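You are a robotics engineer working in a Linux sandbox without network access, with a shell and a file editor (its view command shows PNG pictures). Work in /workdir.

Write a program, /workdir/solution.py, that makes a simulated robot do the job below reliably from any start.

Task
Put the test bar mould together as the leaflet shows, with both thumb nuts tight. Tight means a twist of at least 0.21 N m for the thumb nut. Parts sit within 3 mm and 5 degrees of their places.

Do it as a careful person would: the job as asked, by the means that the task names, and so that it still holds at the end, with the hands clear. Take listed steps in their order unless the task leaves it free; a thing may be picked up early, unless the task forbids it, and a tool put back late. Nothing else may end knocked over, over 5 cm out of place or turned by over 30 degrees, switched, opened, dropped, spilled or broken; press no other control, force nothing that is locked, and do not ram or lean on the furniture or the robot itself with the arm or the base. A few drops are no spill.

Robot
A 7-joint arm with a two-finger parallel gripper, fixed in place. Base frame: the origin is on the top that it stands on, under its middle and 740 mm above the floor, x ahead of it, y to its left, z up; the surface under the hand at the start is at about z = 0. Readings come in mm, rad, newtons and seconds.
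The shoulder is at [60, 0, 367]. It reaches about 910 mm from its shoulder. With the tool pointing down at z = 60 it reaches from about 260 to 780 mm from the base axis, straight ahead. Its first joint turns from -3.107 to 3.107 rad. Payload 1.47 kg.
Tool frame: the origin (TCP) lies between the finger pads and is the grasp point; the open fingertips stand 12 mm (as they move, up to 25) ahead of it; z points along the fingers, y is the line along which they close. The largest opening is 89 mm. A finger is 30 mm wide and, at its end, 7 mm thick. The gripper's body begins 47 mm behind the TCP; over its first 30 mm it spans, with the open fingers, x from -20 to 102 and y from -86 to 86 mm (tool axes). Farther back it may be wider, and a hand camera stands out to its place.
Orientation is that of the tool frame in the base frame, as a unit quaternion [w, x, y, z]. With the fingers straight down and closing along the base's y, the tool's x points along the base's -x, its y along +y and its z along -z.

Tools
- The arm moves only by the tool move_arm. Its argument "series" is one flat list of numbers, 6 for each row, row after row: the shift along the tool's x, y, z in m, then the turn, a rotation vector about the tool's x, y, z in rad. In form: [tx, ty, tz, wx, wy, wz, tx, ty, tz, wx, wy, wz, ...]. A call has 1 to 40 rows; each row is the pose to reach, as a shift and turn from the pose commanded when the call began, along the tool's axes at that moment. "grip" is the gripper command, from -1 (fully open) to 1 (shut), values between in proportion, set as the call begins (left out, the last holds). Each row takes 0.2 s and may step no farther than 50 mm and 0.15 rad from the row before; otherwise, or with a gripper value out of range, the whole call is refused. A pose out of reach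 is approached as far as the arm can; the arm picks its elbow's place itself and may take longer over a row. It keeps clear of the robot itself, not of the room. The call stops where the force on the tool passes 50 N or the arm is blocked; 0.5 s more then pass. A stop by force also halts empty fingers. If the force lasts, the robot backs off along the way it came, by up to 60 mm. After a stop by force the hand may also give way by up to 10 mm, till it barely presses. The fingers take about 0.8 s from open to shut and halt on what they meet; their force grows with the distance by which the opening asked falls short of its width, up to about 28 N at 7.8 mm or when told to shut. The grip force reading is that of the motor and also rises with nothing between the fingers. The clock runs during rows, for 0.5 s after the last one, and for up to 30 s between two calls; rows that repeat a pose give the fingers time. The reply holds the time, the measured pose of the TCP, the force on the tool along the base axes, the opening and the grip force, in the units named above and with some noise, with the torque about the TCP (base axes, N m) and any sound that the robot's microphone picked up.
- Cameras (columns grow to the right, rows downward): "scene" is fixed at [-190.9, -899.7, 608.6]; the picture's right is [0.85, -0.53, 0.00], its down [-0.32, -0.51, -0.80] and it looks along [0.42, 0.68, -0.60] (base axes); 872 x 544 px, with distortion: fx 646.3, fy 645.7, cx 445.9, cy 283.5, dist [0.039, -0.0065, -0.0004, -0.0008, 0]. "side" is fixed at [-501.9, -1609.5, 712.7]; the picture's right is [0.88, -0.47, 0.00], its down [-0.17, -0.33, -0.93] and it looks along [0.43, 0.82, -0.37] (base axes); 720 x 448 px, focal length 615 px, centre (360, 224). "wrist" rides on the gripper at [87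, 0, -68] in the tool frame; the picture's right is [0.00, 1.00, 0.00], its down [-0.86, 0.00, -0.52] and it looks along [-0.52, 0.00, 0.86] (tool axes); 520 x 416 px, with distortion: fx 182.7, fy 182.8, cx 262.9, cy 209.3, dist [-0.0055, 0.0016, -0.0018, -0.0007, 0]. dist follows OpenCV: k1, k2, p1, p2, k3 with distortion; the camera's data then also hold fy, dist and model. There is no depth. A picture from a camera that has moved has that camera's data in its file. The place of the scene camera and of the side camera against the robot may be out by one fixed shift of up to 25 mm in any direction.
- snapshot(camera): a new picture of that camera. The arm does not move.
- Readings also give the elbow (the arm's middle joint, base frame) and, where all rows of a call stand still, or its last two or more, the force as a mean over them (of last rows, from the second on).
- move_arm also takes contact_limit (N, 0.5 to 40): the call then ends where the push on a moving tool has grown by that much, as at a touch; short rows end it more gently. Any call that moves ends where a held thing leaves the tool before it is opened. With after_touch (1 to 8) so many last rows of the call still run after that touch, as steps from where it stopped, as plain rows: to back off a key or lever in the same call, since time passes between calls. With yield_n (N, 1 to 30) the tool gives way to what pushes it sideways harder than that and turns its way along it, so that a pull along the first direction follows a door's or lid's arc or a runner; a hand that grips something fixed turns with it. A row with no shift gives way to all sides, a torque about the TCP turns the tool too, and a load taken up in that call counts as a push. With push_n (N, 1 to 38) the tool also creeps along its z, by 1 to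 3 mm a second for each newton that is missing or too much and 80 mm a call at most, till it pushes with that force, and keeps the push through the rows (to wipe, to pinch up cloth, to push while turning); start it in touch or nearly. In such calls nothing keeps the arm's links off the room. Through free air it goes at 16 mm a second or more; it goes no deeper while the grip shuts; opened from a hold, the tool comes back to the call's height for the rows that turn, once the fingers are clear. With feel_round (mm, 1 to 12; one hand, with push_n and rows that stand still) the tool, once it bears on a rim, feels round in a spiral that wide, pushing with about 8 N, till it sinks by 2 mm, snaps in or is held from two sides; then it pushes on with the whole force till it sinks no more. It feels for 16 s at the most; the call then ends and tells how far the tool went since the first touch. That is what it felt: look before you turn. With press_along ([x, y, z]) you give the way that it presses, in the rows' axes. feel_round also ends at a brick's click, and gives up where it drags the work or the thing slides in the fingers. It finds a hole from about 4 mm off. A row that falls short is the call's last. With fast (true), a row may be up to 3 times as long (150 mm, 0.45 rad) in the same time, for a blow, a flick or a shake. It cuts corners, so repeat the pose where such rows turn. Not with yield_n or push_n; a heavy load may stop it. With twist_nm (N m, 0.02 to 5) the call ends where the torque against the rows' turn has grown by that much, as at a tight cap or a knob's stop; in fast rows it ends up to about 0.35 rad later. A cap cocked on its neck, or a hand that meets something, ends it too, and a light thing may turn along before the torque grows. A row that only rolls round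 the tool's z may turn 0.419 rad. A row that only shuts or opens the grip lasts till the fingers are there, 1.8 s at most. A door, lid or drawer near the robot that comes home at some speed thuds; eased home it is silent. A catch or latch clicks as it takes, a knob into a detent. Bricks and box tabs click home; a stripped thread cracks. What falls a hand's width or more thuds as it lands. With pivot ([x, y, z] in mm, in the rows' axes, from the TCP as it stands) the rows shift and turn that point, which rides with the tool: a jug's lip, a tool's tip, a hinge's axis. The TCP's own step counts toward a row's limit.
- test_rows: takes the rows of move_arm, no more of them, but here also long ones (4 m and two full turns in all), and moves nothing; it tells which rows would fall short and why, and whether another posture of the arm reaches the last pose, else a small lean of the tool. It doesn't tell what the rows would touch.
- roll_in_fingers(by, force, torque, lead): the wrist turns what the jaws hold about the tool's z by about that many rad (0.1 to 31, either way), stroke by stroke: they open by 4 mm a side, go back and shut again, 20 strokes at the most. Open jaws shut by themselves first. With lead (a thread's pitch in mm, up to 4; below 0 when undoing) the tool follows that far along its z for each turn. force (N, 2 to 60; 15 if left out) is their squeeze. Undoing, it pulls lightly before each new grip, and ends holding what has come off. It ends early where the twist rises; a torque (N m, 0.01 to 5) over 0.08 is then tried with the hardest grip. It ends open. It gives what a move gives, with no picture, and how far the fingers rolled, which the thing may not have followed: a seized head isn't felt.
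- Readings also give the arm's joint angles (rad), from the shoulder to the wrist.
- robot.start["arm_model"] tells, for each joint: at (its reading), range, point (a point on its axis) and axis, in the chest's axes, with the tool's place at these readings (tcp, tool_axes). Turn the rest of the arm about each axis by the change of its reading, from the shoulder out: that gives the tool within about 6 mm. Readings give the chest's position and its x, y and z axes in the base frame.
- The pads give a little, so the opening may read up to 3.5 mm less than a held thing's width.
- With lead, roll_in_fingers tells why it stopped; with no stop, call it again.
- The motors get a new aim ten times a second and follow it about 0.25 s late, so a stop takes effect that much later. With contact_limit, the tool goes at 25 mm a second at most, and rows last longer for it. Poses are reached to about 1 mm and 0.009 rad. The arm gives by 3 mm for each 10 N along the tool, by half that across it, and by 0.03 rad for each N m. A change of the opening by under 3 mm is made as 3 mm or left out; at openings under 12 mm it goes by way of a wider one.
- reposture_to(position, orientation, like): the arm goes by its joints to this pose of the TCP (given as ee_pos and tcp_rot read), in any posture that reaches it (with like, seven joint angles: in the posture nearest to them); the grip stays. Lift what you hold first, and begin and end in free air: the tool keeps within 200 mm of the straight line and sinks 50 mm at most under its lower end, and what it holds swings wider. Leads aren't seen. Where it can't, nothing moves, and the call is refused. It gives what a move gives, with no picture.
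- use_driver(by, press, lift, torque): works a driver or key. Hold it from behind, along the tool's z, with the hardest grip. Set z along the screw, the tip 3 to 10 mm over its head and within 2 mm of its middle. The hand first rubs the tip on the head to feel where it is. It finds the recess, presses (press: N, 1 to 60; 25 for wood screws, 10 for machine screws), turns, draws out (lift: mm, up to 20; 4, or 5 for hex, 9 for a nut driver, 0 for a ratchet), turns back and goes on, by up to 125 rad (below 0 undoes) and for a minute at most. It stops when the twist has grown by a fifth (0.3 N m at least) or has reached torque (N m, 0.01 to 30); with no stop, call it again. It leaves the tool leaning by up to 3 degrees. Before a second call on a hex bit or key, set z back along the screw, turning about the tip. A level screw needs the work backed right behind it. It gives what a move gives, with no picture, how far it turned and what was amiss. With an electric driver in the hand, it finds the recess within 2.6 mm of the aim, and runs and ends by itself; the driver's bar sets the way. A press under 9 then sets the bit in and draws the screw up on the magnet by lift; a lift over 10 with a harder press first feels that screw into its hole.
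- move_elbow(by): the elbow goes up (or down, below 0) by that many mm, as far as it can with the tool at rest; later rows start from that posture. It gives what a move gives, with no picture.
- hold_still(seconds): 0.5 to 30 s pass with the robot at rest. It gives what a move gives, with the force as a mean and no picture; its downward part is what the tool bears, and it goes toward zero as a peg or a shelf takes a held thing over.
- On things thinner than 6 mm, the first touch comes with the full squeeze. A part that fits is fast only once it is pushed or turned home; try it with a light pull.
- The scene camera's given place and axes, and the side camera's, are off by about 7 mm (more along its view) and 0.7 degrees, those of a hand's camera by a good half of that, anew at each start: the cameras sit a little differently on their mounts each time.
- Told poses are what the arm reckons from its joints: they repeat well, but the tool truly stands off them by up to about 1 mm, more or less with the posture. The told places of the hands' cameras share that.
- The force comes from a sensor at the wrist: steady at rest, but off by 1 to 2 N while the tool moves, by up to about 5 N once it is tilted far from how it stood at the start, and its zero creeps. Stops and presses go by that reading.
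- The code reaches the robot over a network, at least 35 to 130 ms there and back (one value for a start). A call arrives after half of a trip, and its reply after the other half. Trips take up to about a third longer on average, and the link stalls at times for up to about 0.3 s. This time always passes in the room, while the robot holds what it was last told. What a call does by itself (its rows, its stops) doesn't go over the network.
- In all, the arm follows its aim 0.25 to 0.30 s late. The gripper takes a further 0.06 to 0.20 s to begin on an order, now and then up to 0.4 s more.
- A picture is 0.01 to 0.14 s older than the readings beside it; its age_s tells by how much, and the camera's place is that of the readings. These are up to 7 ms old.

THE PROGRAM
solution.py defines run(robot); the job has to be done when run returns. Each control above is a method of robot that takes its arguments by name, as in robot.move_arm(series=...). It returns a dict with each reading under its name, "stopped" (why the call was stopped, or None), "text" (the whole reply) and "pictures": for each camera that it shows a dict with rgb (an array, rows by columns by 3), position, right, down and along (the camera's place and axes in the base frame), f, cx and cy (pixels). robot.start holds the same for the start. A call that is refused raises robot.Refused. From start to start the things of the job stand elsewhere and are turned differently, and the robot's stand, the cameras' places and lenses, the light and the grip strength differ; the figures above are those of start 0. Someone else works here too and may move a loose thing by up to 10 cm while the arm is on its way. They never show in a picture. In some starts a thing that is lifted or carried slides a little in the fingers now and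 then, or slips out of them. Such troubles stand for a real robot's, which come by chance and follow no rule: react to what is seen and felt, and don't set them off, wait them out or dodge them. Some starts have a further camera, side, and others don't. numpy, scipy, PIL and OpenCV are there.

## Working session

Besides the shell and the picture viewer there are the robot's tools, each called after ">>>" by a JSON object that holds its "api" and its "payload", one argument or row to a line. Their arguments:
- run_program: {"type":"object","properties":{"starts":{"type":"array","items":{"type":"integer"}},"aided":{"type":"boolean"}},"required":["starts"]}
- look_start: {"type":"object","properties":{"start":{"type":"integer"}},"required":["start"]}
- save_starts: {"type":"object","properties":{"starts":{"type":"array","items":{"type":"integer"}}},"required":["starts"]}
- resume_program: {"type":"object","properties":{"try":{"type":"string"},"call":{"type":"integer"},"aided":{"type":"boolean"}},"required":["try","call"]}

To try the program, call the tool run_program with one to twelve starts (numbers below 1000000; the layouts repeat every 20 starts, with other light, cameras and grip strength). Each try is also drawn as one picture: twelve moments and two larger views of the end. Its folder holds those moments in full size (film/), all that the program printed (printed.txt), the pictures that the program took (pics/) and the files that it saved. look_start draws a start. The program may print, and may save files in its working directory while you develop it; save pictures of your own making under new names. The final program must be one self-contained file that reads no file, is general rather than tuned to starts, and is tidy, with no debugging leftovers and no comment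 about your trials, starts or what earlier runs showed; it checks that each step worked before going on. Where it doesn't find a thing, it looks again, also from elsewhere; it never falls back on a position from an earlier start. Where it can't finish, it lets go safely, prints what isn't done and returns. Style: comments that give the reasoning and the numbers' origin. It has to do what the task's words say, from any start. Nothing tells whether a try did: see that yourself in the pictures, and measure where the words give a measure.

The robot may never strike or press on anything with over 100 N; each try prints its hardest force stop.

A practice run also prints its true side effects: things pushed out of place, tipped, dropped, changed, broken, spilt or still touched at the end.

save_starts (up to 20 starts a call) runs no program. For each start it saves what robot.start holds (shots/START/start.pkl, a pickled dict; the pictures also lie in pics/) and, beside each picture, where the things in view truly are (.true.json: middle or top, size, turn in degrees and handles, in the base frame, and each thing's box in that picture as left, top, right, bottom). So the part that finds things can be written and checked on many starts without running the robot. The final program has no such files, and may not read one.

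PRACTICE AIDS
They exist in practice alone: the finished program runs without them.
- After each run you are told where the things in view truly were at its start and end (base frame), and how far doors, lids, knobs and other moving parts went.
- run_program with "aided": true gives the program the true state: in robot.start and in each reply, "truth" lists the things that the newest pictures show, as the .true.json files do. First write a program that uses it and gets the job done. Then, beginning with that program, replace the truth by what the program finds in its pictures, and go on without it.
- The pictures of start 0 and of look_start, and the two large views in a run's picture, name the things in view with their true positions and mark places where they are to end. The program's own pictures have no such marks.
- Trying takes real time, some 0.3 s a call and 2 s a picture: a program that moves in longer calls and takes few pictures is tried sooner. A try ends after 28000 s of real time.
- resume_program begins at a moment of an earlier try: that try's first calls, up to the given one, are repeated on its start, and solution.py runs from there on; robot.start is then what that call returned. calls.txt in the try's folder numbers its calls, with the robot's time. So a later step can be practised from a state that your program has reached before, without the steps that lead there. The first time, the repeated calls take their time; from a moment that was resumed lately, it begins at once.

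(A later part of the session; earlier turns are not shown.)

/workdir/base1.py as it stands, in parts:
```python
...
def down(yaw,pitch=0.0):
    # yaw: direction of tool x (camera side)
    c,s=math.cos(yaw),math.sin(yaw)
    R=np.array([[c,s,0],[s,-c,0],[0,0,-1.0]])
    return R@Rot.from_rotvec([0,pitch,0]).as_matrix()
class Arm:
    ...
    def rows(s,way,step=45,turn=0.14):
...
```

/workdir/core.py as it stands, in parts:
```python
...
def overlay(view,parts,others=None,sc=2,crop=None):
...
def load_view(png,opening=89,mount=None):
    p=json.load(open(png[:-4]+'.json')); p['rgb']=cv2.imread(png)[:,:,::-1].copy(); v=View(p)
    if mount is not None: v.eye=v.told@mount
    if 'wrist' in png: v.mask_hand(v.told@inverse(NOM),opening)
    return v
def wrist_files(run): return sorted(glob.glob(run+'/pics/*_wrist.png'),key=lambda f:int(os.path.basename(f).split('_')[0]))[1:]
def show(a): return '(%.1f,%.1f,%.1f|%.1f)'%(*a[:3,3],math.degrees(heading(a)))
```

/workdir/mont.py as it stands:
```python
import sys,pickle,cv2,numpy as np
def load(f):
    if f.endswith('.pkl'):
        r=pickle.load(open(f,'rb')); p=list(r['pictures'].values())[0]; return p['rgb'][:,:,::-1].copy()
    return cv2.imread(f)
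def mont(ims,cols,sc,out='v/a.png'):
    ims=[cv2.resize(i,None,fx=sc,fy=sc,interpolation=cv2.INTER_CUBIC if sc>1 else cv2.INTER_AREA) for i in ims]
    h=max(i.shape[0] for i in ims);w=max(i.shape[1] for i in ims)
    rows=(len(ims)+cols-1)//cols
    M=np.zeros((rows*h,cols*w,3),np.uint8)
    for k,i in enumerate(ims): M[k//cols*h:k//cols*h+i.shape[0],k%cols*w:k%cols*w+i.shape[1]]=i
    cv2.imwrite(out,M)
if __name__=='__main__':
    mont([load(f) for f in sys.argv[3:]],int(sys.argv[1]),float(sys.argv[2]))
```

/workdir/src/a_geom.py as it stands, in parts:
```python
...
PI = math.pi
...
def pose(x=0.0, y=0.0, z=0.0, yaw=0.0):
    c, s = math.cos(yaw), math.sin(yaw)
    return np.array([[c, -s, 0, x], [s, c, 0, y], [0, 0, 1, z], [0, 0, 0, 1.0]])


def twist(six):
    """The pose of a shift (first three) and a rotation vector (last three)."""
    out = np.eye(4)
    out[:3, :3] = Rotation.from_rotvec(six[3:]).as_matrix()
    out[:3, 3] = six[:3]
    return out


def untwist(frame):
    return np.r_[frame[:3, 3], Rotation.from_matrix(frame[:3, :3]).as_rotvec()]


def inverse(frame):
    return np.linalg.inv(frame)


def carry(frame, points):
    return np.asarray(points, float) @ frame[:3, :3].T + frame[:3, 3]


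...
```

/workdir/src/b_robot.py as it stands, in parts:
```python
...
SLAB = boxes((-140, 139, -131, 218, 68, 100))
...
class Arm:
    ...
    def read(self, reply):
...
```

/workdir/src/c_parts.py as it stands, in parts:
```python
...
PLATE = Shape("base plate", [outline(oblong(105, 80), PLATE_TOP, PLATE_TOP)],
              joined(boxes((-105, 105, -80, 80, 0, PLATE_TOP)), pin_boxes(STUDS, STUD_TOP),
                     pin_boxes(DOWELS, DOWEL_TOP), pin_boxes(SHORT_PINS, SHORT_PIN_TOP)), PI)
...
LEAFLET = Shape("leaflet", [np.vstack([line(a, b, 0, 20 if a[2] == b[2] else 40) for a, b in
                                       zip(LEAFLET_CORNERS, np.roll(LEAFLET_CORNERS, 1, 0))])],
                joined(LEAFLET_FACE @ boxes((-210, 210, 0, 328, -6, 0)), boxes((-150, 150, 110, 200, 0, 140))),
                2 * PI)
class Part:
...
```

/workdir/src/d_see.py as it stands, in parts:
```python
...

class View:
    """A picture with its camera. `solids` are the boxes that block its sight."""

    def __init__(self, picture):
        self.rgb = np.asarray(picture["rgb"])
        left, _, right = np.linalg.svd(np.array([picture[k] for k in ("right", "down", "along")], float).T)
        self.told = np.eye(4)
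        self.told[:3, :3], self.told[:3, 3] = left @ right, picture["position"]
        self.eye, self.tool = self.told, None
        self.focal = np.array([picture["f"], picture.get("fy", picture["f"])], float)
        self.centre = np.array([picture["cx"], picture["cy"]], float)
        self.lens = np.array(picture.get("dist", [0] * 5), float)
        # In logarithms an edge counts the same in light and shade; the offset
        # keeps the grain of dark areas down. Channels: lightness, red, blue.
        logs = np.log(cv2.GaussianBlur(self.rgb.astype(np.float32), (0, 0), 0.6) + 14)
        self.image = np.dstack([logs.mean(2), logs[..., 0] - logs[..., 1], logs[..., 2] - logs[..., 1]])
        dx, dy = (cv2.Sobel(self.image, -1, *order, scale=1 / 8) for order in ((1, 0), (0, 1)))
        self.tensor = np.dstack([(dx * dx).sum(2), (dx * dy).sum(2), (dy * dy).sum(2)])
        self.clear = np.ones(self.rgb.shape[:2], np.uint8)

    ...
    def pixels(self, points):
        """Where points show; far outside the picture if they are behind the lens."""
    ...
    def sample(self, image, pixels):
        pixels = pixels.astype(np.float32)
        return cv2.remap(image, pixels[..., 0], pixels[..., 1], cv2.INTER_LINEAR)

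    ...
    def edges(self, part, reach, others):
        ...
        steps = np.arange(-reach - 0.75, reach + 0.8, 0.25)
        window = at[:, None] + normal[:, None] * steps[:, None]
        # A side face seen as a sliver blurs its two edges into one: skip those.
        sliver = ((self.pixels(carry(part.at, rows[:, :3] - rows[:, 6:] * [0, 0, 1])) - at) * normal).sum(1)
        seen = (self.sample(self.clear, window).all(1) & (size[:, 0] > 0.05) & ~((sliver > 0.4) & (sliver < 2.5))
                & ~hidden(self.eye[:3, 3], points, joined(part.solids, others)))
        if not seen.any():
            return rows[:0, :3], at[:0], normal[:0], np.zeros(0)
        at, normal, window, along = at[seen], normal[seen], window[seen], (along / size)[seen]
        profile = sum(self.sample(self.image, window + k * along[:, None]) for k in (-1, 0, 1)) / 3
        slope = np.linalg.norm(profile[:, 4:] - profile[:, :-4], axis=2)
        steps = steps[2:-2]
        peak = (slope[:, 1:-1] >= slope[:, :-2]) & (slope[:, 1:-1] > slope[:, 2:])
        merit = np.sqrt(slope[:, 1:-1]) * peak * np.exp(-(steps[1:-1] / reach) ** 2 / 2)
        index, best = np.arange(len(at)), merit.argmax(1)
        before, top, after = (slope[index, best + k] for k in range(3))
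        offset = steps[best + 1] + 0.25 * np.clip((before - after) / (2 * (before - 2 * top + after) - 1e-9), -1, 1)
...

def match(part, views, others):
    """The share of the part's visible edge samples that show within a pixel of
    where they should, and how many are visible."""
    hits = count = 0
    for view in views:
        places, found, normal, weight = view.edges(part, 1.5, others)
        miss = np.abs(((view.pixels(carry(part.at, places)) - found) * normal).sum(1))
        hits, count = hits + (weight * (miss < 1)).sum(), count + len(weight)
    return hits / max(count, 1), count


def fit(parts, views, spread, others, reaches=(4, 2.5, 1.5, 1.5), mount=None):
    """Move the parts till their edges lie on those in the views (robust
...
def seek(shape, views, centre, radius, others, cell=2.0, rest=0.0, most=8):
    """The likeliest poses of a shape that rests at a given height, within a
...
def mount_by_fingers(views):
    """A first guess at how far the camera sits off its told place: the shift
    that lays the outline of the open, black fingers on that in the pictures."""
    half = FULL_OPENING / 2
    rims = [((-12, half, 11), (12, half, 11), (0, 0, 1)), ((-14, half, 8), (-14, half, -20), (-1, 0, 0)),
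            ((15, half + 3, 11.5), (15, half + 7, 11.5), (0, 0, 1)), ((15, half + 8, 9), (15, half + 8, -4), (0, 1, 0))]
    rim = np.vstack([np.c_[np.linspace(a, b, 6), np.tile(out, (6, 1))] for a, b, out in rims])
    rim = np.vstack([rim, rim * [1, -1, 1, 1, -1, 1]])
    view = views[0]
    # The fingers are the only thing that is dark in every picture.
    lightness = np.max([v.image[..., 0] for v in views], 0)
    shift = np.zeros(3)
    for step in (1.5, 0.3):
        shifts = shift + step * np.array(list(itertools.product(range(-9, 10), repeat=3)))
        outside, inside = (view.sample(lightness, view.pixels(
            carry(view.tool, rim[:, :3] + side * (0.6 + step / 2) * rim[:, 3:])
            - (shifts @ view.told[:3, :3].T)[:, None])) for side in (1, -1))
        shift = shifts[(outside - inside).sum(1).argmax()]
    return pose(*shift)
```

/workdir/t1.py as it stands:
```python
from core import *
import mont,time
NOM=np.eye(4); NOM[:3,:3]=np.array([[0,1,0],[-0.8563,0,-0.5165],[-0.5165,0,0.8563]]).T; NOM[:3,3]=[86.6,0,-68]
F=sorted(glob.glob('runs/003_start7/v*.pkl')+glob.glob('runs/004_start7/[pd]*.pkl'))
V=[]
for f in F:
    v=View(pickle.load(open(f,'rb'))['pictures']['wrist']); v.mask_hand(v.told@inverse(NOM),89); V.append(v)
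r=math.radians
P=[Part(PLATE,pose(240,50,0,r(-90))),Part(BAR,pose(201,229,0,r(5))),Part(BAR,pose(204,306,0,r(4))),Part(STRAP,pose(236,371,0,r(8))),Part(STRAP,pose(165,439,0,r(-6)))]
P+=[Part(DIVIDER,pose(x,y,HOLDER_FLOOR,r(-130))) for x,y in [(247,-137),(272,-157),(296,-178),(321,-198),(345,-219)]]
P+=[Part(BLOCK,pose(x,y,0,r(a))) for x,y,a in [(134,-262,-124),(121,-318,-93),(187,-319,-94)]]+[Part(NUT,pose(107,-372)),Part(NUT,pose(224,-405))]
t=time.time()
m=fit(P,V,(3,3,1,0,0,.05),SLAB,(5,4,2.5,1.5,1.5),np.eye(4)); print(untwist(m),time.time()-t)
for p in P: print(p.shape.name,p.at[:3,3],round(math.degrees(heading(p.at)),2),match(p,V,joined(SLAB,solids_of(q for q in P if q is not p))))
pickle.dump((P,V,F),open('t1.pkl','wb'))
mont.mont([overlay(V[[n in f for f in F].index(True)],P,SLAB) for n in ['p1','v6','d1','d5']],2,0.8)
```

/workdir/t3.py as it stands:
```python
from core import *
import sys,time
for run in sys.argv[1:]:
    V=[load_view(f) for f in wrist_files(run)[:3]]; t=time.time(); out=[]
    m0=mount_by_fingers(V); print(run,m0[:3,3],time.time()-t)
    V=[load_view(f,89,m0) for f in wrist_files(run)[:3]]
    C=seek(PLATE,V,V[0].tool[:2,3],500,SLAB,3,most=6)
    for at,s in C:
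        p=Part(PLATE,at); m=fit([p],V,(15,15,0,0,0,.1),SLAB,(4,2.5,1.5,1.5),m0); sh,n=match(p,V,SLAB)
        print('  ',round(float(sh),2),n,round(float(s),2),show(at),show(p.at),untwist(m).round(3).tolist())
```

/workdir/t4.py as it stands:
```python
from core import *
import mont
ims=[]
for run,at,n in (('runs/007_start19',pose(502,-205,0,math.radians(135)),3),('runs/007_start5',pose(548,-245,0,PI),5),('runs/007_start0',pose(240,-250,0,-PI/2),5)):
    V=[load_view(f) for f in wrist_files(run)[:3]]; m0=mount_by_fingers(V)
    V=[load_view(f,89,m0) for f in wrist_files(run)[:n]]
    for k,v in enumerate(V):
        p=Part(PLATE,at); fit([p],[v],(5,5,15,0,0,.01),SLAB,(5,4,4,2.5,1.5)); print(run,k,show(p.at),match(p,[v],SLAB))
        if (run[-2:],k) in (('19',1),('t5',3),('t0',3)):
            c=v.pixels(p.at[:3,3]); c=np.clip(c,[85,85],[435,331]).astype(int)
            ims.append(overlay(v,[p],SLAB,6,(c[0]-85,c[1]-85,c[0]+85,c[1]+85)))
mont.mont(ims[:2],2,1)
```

View /workdir/v/a.png

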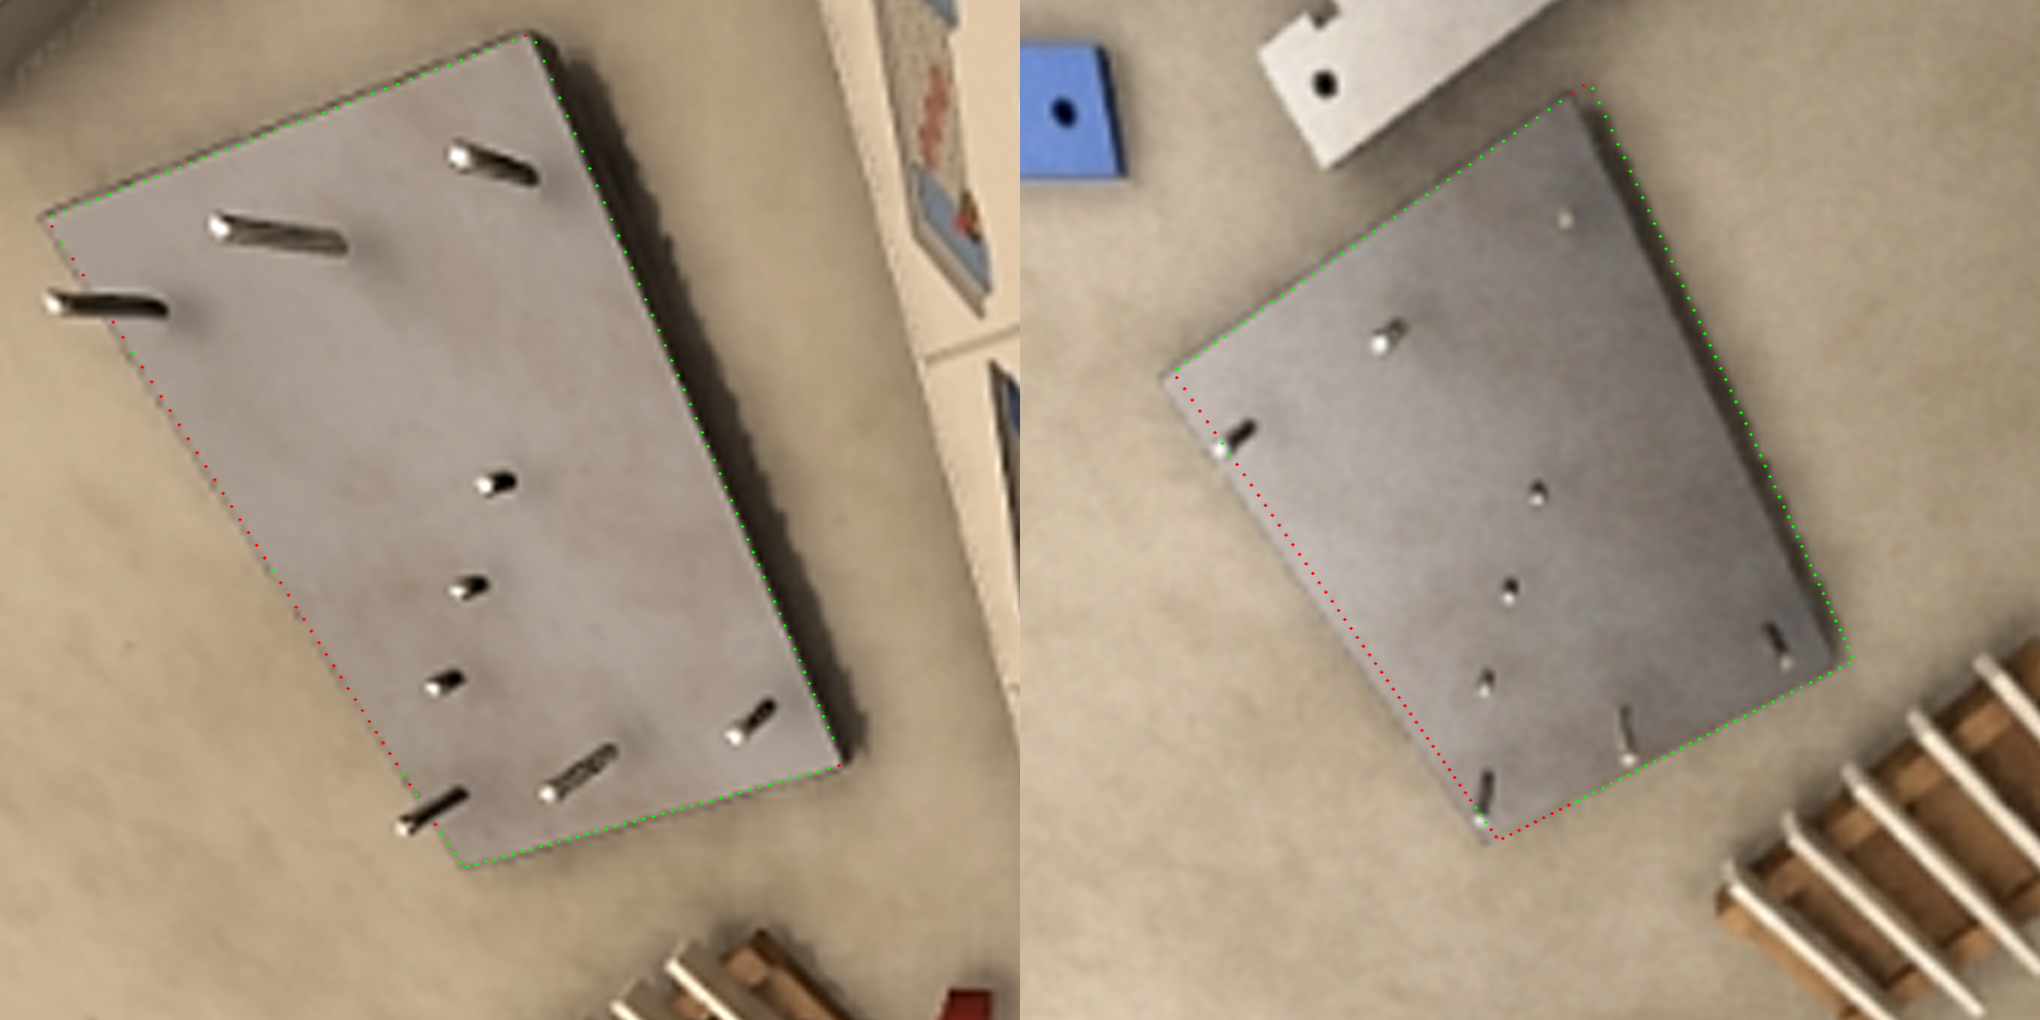

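```bash
cd /workdir; python3 - <<'E'
from core import *
for i in range(20):
    p=pickle.load(open(f'shots/{i}/start.pkl','rb'))['pictures']['wrist']; g=cv2.GaussianBlur(p['rgb'].astype(np.float32),(0,0),.6)[:240]
    L=g.mean(2); ch=np.dstack([L,g[...,0]-g[...,1],g[...,2]-g[...,1]])
    ch=cv2.blur(ch,(1,3)); d=np.abs(ch[:,1:]-ch[:,:-1])/(L[:,1:,None]+14)
    print(i,np.percentile(d.reshape(-1,3),50,axis=0)*100,np.median(g.reshape(-1,3),0),end=' | ' if i%2==0 else '\n')
v=load_view(wrist_files('runs/007_start19')[1]); 
c=v.pixels(np.array([502,-205,0.]));c=np.clip(c,[85,85],[435,331]).astype(int); x,y=c[0]-85+42,c[1]-85+88
print(v.rgb[y,x-6:x+7].T)
E
```

```text
0 [0.361 0.147 0.149] [162.703 136.151 108.867] | 1 [0.845 0.428 0.431] [125.749 110.46   88.443]
2 [0.536 0.28  0.282] [127.676 112.95   95.314] | 3 [0.518 0.22  0.226] [139.025 123.259 105.266]
4 [0.429 0.178 0.178] [150.146 127.955 104.573] | 5 [0.623 0.31  0.312] [147.793 133.132 109.743]
6 [0.731 0.359 0.36 ] [141.31  118.744  97.032] | 7 [0.781 0.393 0.399] [138.923 118.392  92.961]
8 [0.556 0.168 0.186] [144.812 125.725 101.707] | 9 [0.596 0.186 0.198] [146.269 122.3    99.864]
10 [0.604 0.292 0.296] [150.23  129.937 104.101] | 11 [0.501 0.173 0.187] [154.534 143.574 124.448]
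12 [0.503 0.157 0.172] [164.949 138.958 114.108] | 13 [0.638 0.165 0.186] [149.941 126.312 102.834]
14 [0.543 0.223 0.234] [156.287 146.136 126.228] | 15 [0.614 0.315 0.319] [167.04  147.349 120.838]
16 [0.572 0.311 0.315] [147.526 131.407 109.875] | 17 [0.58  0.279 0.285] [146.894 129.313 104.24 ]
18 [0.435 0.187 0.193] [144.494 130.168 105.482] | 19 [0.487 0.197 0.204] [136.248 119.449  97.198]
[[184 180 177 179 179 150 166 165 164 165 164 163 165]
 [161 158 155 158 160 132 150 151 151 153 151 150 152]
 [132 129 126 130 134 111 133 137 138 140 138 137 139]]
```

```bash
cd /workdir; python3 - <<'E'
s=open('src/d_see.py').read()
i=s.index('        # In logarithms'); j=s.index('        self.tensor')
s=s[:i]+'''        # Channels: lightness, redness, blueness. Colour has half the grain of
        # lightness, and under glare it alone tells steel from the table.
        red, green, blue = cv2.split(cv2.GaussianBlur(self.rgb.astype(np.float32), (0, 0), 0.6))
        self.image = np.dstack([(red + green + blue) / 3, 2.2 * (red - green), 2.2 * (blue - green)])
        dx, dy = (cv2.Sobel(self.image, -1, *order, scale=1 / 8) / (self.image[..., :1] + DARK)
                  for order in ((1, 0), (0, 1)))
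'''+s[j:]
s=s.replace('''class View:
''','''# Contrast is taken relative to the lightness, so that an edge counts the same in
# light and shade; this offset keeps the grain of dark areas down.
DARK = 20.0


class View:
''')
i=s.index('        at, normal, window, along = at[seen]'); j=s.index('def match')
s=s[:i]+'''        at, normal, window, sliver = at[seen], normal[seen], window[seen], sliver[seen]
        slope, contrast = self.slopes(window, (along / size)[seen])
        # Where a side face shows, its lower edge follows the upper one: the pair
        # tells the two apart.
        lower = self.slopes(window + (normal * sliver[:, None])[:, None], (along / size)[seen])[1]
        merit = contrast / (contrast + 0.06) + 0.7 * (sliver[:, None] > 0.4) * lower / (lower + 0.06)
        steps = steps[2:-2]
        peak = (slope[:, 1:-1] >= slope[:, :-2]) & (slope[:, 1:-1] > slope[:, 2:])
        merit = (merit * np.minimum(1, contrast / 0.05) * np.exp(-(steps / reach) ** 2 / 2))[:, 1:-1] * peak
        index, best = np.arange(len(at)), merit.argmax(1)
        before, top, after = (slope[index, best + k] for k in range(3))
        offset = steps[best + 1] + 0.25 * np.clip((before - after) / (2 * (before - 2 * top + after) - 1e-9), -1, 1)
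        # Grain gives contrasts up to about 0.03; real edges mostly exceed 0.08.
        weight = np.clip((contrast[index, best + 1] - 0.03) / 0.05, 0, 1) * peak[index, best]
        return rows[seen, :3], at + normal * offset[:, None], normal, weight

    def slopes(self, window, along):
        """The change of colour over one pixel along rows of quarter-pixel steps,
        plain and relative to the lightness."""
        profile = sum(self.sample(self.image, window + k * along[:, None]) for k in (-1, 0, 1)) / 3
        slope = np.linalg.norm(profile[:, 4:] - profile[:, :-4], axis=2)
        return slope, slope / (profile[:, 2:-2, 0] + DARK)


'''+s[j:]
s=s.replace("lightness = np.max([v.image[..., 0] for v in views], 0)","lightness = np.log(np.max([v.image[..., 0] for v in views], 0) + DARK)")
open('src/d_see.py','w').write(s)
E
python3 t4.py; python3 t3.py runs/007_start* runs/003_start7; python3 t1.py
```

```text
runs/007_start19 0 (500.5,-205.2,-6.3|135.0) (np.float32(0.8915976), 119)
runs/007_start19 1 (507.6,-205.5,-2.7|135.0) (np.float32(0.9750352), 180)
runs/007_start19 2 (500.5,-203.4,-2.6|135.5) (np.float32(0.95169485), 52)
runs/007_start5 0 (536.5,-248.8,9.6|-179.7) (np.float32(0.77038157), 176)
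runs/007_start5 1 (548.9,-245.1,4.3|-179.9) (np.float32(0.9269847), 78)
runs/007_start5 2 (548.6,-244.9,3.7|-179.9) (np.float32(0.9627992), 34)
runs/007_start5 3 (550.3,-248.1,-2.5|180.0) (np.float32(0.73048085), 184)
runs/007_start5 4 (548.3,-239.8,0.9|-179.9) (np.float32(0.9624156), 182)
runs/007_start0 0 (239.1,-252.1,2.6|-89.9) (np.float32(0.992126), 127)
runs/007_start0 1 (243.3,-250.3,1.5|-90.0) (np.float32(0.9894737), 95)
runs/007_start0 2 (240.4,-247.6,3.2|-89.9) (np.float32(0.99454296), 90)
runs/007_start0 3 (242.7,-249.0,-0.6|-90.4) (np.float32(0.78532743), 182)
runs/007_start0 4 (241.9,-248.1,3.1|-89.8) (np.float32(0.86629784), 184)
runs/007_start0 [ 2.4 -0.9 -5.7] 0.13344383239746094
   0.99 318 0.7 (243.2,-249.0,0.0|91.0) (240.9,-249.2,0.0|90.3) [3.3, -1.405, -4.157, -0.002, 0.003, -0.004]
   0.45 263 0.47 (279.2,66.0,0.0|0.0) (277.2,59.1,0.0|1.6) [2.459, -1.117, -5.124, 0.008, -0.001, -0.001]
   0.6 301 0.46 (543.2,-426.0,0.0|87.0) (540.5,-426.8,0.0|87.2) [2.748, -0.962, -5.459, -0.005, 0.002, -0.001]
   0.42 275 0.46 (282.2,42.0,0.0|0.0) (277.9,36.8,0.0|1.7) [2.727, -1.228, -5.816, 0.003, 0.0, -0.001]
   0.72 32 0.45 (69.2,-3.0,0.0|0.0) (66.2,1.8,-0.0|-2.0) [2.426, -0.922, -5.755, 0.001, 0.003, 0.002]
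   0.73 32 0.45 (96.2,21.0,0.0|89.0) (91.6,25.2,0.0|89.2) [2.428, -0.927, -5.703, 0.001, 0.001, 0.001]
runs/007_start19 [-2.4  3.9 10.2] 0.11965203285217285
   0.93 355 0.57 (502.9,-205.8,0.0|135.5) (503.0,-203.8,-0.0|135.0) [-2.278, 4.523, 9.419, -0.008, 0.003, 0.002]
   0.94 123 0.52 (4.9,-16.8,0.0|0.0) (4.7,-19.3,-0.0|0.2) [-2.253, 3.924, 10.171, -0.004, 0.005, 0.002]
   1.0 111 0.51 (31.9,4.2,0.0|89.0) (29.6,5.8,-0.0|90.1) [-2.225, 3.909, 10.168, -0.004, 0.005, 0.002]
   0.62 330 0.48 (523.9,-223.8,0.0|135.5) (522.2,-226.9,-0.0|135.2) [-1.816, 3.315, 8.896, -0.0, 0.007, 0.001]
   1.0 30 0.41 (31.9,82.2,0.0|89.0) (29.9,82.2,0.0|90.3) [-2.188, 3.895, 10.202, -0.002, 0.006, 0.002]
   1.0 10 0.41 (31.9,145.2,0.0|89.0) (32.0,146.4,0.0|88.9) [-2.186, 3.898, 10.205, -0.002, 0.006, 0.002]
runs/007_start5 [ 0.   1.5 -9.3] 0.11867237091064453
   0.81 288 0.64 (549.5,-244.4,0.0|0.0) (548.8,-245.6,0.0|0.3) [0.094, 0.288, -8.288, -0.004, 0.002, 0.001]
   0.59 325 0.5 (540.5,-403.4,0.0|0.0) (538.2,-402.8,-0.0|1.4) [0.582, 1.315, -10.136, 0.002, 0.004, -0.001]
   0.62 269 0.49 (573.5,-241.4,0.0|178.0) (577.3,-240.7,-0.0|179.7) [0.042, 1.607, -10.111, -0.004, 0.001, 0.0]
   0.74 281 0.47 (-212.5,-433.4,0.0|91.0) (-218.3,-433.1,0.0|90.1) [0.578, 1.958, -8.801, -0.008, 0.002, -0.002]
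   0.53 306 0.47 (570.5,-400.4,0.0|0.0) (568.2,-402.9,0.0|0.5) [-0.345, 1.556, -7.887, 0.003, 0.002, 0.003]
   0.74 69 0.46 (30.5,-10.4,0.0|0.0) (41.4,-11.4,-0.0|0.1) [0.025, 1.519, -9.297, -0.001, 0.001, -0.0]
runs/003_start7 [-1.2 -2.4  0. ] 0.11920022964477539
   0.97 339 0.68 (242.5,53.4,0.0|91.0) (237.2,52.0,-0.0|90.4) [-1.199, -2.25, -0.272, -0.005, 0.003, -0.001]
   0.5 315 0.49 (239.5,89.4,0.0|91.0) (239.2,92.0,0.0|90.8) [-1.191, -2.615, 0.348, 0.0, -0.007, -0.002]
   0.55 314 0.46 (239.5,119.4,0.0|93.0) (235.6,120.4,0.0|93.6) [-1.196, -2.427, 0.032, -0.006, -0.005, 0.003]
   0.85 228 0.45 (80.5,41.4,0.0|91.0) (78.0,44.9,-0.0|90.4) [-1.191, -2.353, -0.091, -0.003, -0.007, 0.001]
   0.43 350 0.44 (239.5,26.4,0.0|89.0) (237.9,25.8,-0.0|90.4) [-1.2, -2.299, -0.175, -0.003, 0.0, -0.001]
   0.52 298 0.43 (176.5,299.4,0.0|4.0) (173.5,301.3,-0.0|4.5) [-1.196, -2.305, -0.165, -0.0, -0.004, -0.004]
[-1.506 -1.412 -0.891  0.005  0.004 -0.001] 2.7480692863464355
base plate [240.359  50.653   1.033] -90.01 (np.float64(0.8940065239262118), 2268)
end bar [200.757 230.605   0.226] 4.85 (np.float64(0.96627173853584), 1653)
end bar [204.179 307.659   0.189] 4.26 (np.float64(0.9696895628151898), 1027)
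clamp strap [235.901 372.545   0.236] 7.86 (np.float64(0.9972640218878249), 731)
clamp strap [164.864 440.86    0.212] -6.31 (np.float64(0.9979919678714859), 498)
divider [ 247.116 -136.301   11.112] -129.85 (np.float64(0.9727509328297206), 1120)
divider [ 271.753 -156.881   11.127] -129.84 (np.float64(0.9692050446565666), 1051)
divider [ 296.375 -177.515   11.161] -129.84 (np.float64(0.9614662977042178), 908)
divider [ 321.064 -198.088   11.19 ] -129.82 (np.float64(0.9524664619990758), 700)
divider [ 345.73  -218.727   11.184] -129.84 (np.float64(0.9582337143047261), 593)
stop block [ 133.547 -261.966   -0.005] -123.64 (np.float64(0.9584085828577366), 571)
stop block [ 120.771 -317.759    0.114] -93.89 (np.float64(0.973170731707317), 410)
stop block [ 186.891 -319.252    0.02 ] -93.22 (np.float64(0.9945848375451264), 554)
thumb nut [ 106.398 -371.964   -0.079] -0.17 (np.float64(0.9677276456259131), 246)
thumb nut [ 223.827 -405.387    0.136] -0.04 (np.float64(0.930974216784461), 236)
```

```bash
cd /workdir; cat > t6.py <<'E'
from core import *
import mont,time
ims=[]
for run,at,n in (('runs/007_start19',pose(502,-205,0,math.radians(135)),3),('runs/007_start5',pose(548,-245,0,PI),5),('runs/007_start0',pose(240,-250,0,-PI/2),5)):
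    V=[load_view(f) for f in wrist_files(run)[:3]]; m0=mount_by_fingers(V)
    V=[load_view(f,89,m0) for f in wrist_files(run)[:n]]
    p=Part(PLATE,at); m=fit([p],V,(3,3,0,0,0,.01),SLAB,(4,2.5,1.5,1.5),m0); print(show(p.at),untwist(m),match(p,V,SLAB))
    t=time.time(); C=seek(LEAFLET,V,at[:2,3],320,SLAB,4,most=6); print(time.time()-t)
    for k,(a,s) in enumerate(C):
        l=Part(LEAFLET,a); fit([l],V,(10,10,0,0,0,.05),SLAB,(4,2.5,1.5)); print('  ',round(float(s),2),show(a),show(l.at),match(l,V,SLAB),show(inverse(p.at)@l.at))
        if k==0: ims+=[overlay(v,[l],SLAB,1) for v in V[-3:]]
mont.mont(ims,3,1.2)
E
python3 t6.py
```

```text
(503.0,-203.9,-0.0|135.0) [-2.273  4.485  9.41  -0.008  0.003  0.002] (np.float32(0.9333088), 355)
0.9564540386199951
   0.52 (762.0,63.0,0.0|136.7) (759.0,64.6,-0.0|137.1) (np.float64(0.5865410291231595), 13) (9.0,-370.9,-0.0|2.1)
   0.51 (806.0,19.0,0.0|135.5) (805.8,25.1,0.0|135.4) (np.float64(0.7), 10) (-52.0,-376.1,-0.0|0.4)
   0.49 (718.0,107.0,0.0|136.7) (717.2,105.3,-0.0|136.9) (np.float64(0.7257543139987521), 9) (67.3,-370.0,-0.0|2.0)
   0.49 (734.0,95.0,0.0|135.5) (736.4,96.2,0.0|134.7) (np.float64(0.8270528316497803), 8) (47.3,-377.2,-0.0|-0.2)
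   0.48 (414.0,-321.0,0.0|131.7) (410.8,-324.6,-0.0|131.2) (np.float32(0.53913105), 128) (-20.2,150.5,0.0|-3.8)
   0.46 (430.0,-341.0,0.0|130.5) (425.1,-341.6,0.0|131.0) (np.float32(0.49813738), 127) (-42.3,152.5,0.0|-3.9)
(548.7,-244.4,0.0|-179.7) [-1.864  1.176 -8.213 -0.005  0.004 -0.002] (np.float32(0.8260511), 654)
1.50899338722229
   0.48 (632.0,-489.0,0.0|-179.4) (627.3,-487.0,0.0|-178.1) (np.float64(0.6040697422894564), 88) (-77.5,243.0,0.0|1.6)
   0.44 (676.0,-485.0,0.0|-178.1) (673.6,-485.4,-0.0|-178.1) (np.float64(0.5264202709551211), 81) (-123.9,241.6,0.0|1.7)
   0.42 (532.0,-325.0,0.0|-179.4) (531.0,-326.2,-0.0|-179.4) (np.float32(0.38944986), 136) (18.0,81.7,0.0|0.3)
   0.4 (724.0,-485.0,0.0|1.3) (726.2,-483.6,-0.0|2.0) (np.float64(0.5721799577985491), 70) (-176.4,240.0,0.0|-178.3)
   0.39 (472.0,-329.0,0.0|-179.4) (471.8,-327.4,0.0|-179.6) (np.float32(0.3532026), 147) (77.3,82.6,0.0|0.1)
   0.38 (540.0,-489.0,0.0|1.3) (537.6,-490.0,-0.0|2.0) (np.float32(0.4519937), 117) (12.2,245.6,0.0|-178.3)
(241.6,-249.2,0.0|-89.9) [ 2.678 -1.336 -4.335 -0.002  0.002 -0.001] (np.float32(0.8960302), 682)
1.5163075923919678
   0.5 (480.0,-306.0,0.0|-92.8) (478.4,-309.0,0.0|-92.6) (np.float32(0.786416), 94) (60.0,236.7,-0.0|-2.7)
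   0.45 (56.0,-70.0,0.0|1.3) (57.2,-69.5,0.0|0.7) (np.float64(0.5052016524017834), 61) (-180.0,-184.1,-0.0|90.6)
   0.44 (480.0,-270.0,0.0|-92.8) (480.0,-274.1,0.0|-92.6) (np.float32(0.6711632), 100) (25.1,238.4,-0.0|-2.7)
   0.43 (476.0,-354.0,0.0|-92.8) (476.4,-353.9,0.0|-92.6) (np.float32(0.70454544), 88) (104.9,234.7,0.0|-2.6)
   0.43 (-12.0,-70.0,0.0|-179.4) (-8.3,-69.0,-0.0|-179.8) (np.float32(0.21363729), 98) (-180.6,-249.7,-0.0|-89.9)
   0.42 (476.0,-374.0,0.0|-92.8) (475.3,-378.5,0.0|-92.5) (np.float32(0.6976744), 86) (129.5,233.6,0.0|-2.6)
```

View /workdir/v/a.png

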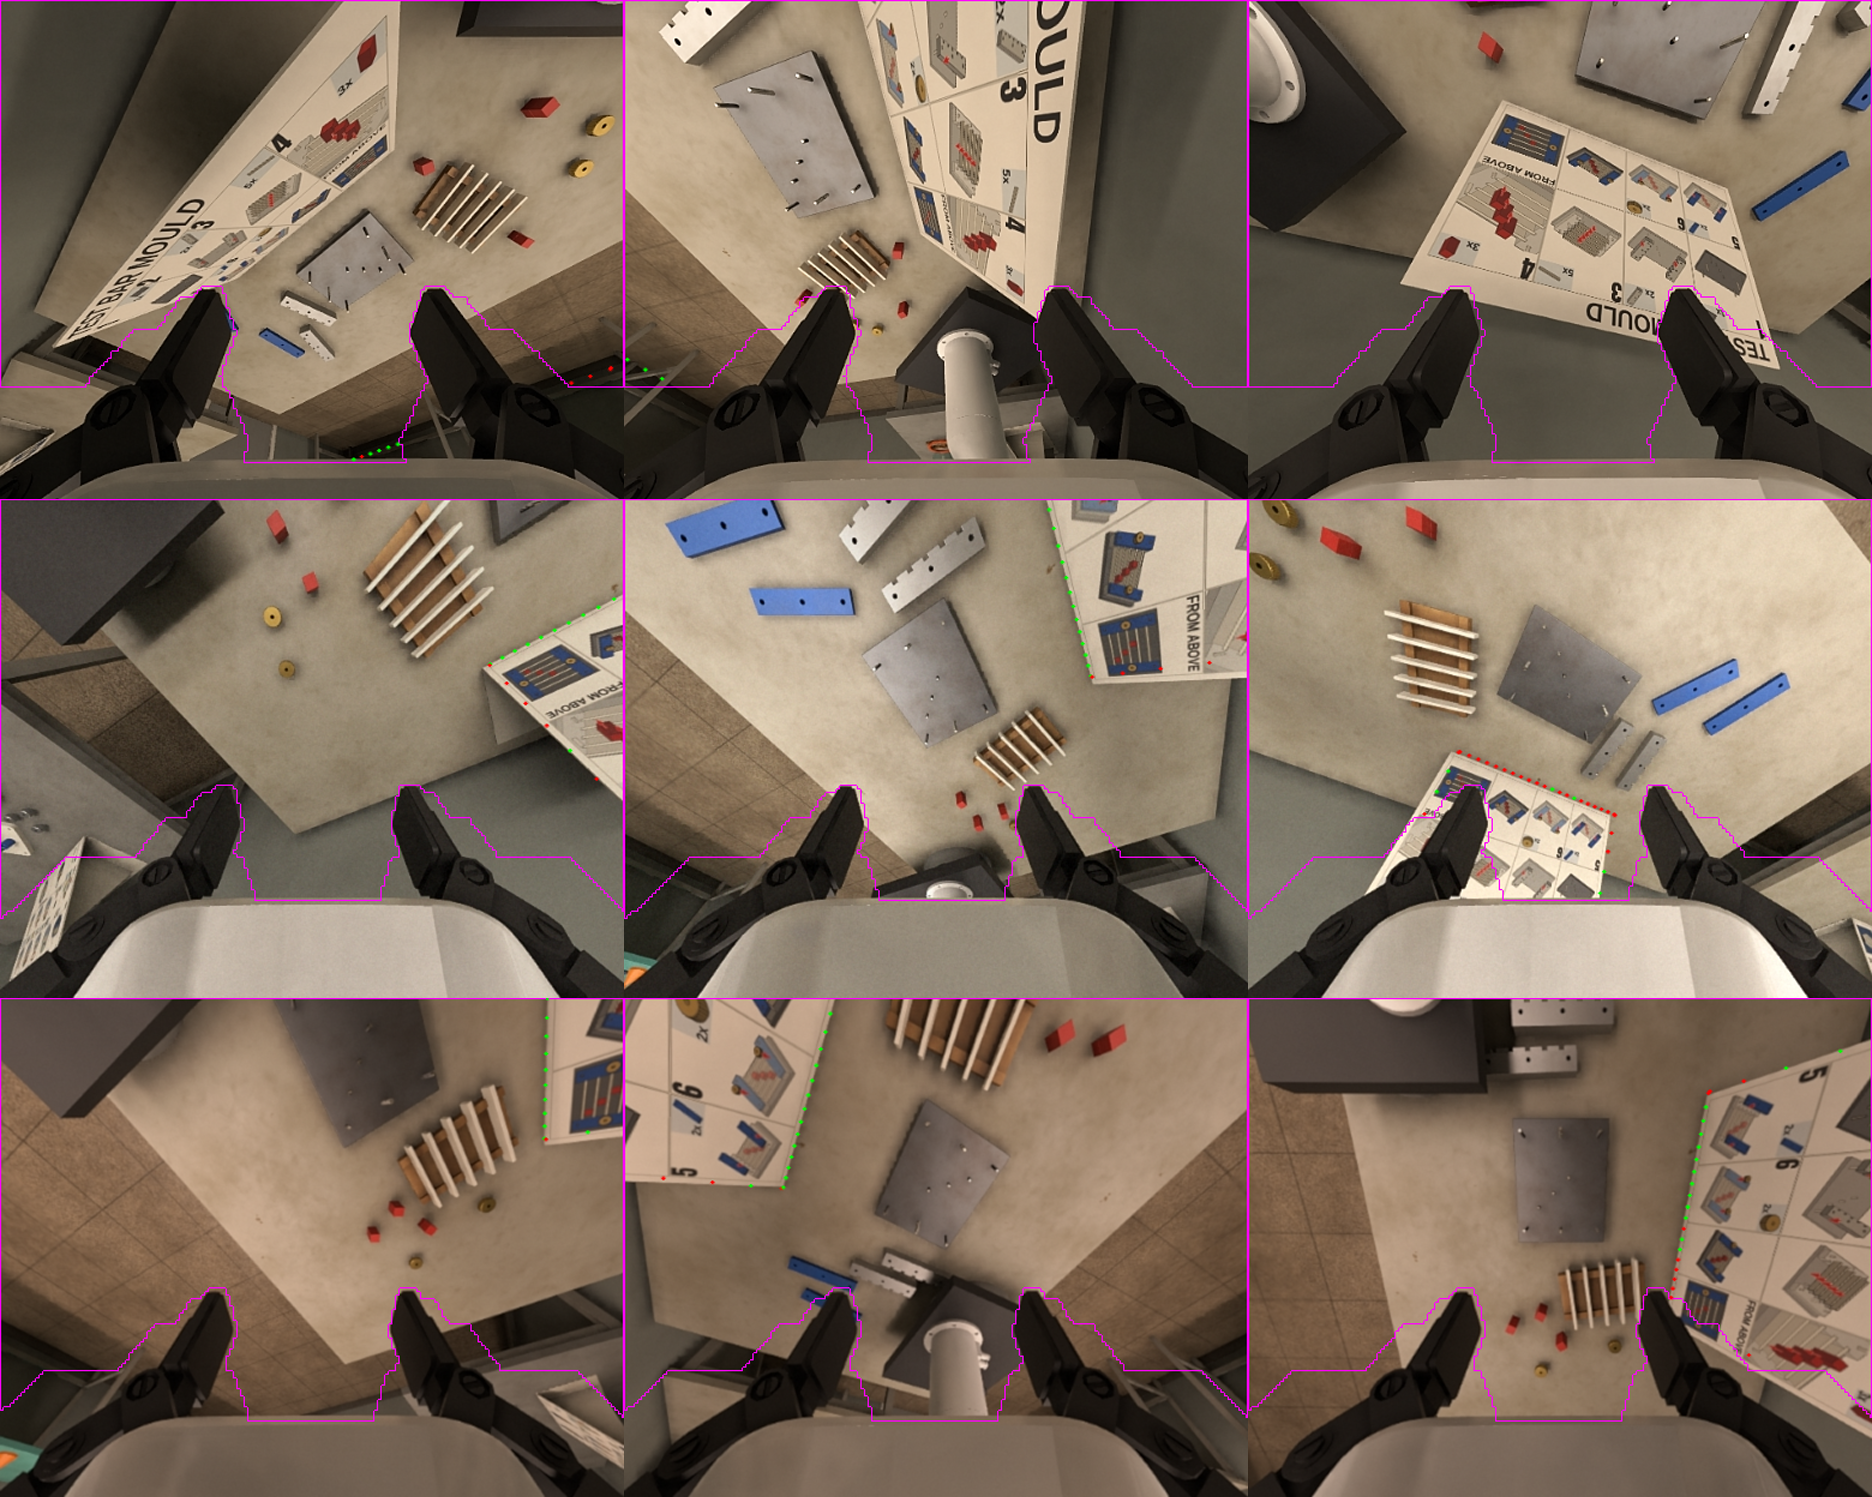

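```bash
cd /workdir; python3 - <<'E'
from core import *
run='runs/007_start19'; m=twist([-2.273,4.485,9.41,-0.008,0.003,0.002])
V=[load_view(f,89,m) for f in wrist_files(run)[:3]]
def ray(v,u): 
    p=cv2.undistortPoints(np.array([[u]],float),np.array([[v.focal[0],0,v.centre[0]],[0,v.focal[1],v.centre[1]],[0,0,1]]),v.lens)[0,0]; return v.eye[:3,3],v.eye[:3,:3]@np.r_[p,1]
L=inverse(pose(329,-379,0,math.radians(131)))
def hit(v,u,z): o,d=ray(v,u); return carry(L,o+d*(z-o[2])/d[2])
def tri(*rs):
    A=sum(np.eye(3)-np.outer(d,d)/(d@d) for o,d in rs); b=sum((np.eye(3)-np.outer(d,d)/(d@d))@o for o,d in rs); return carry(L,np.linalg.solve(A,b))
f=lambda x,y,k:((x-624*k+.5)/1.2-.5,(y+.5)/1.2-.5)
for u,z in (((1507,100),0),((1728,188),0),((1400,284),265),((1781,369),265)): print(hit(V[2],f(*u,2),z))
print(tri(ray(V[2],f(1507,100,2)),ray(V[0],f(393,152,0)),ray(V[1],f(943,268,1))))
print(tri(ray(V[2],f(1781,369,2)),ray(V[0],f(53,347,0))))
E
```

```text
[206.084 -98.116   0.   ]
[-213.936  -98.12     0.   ]
[211.028  56.832 265.   ]
[-211.36    53.235  265.   ]
[186.737 -68.051 145.852]
[-214.438   54.735  263.4  ]
```

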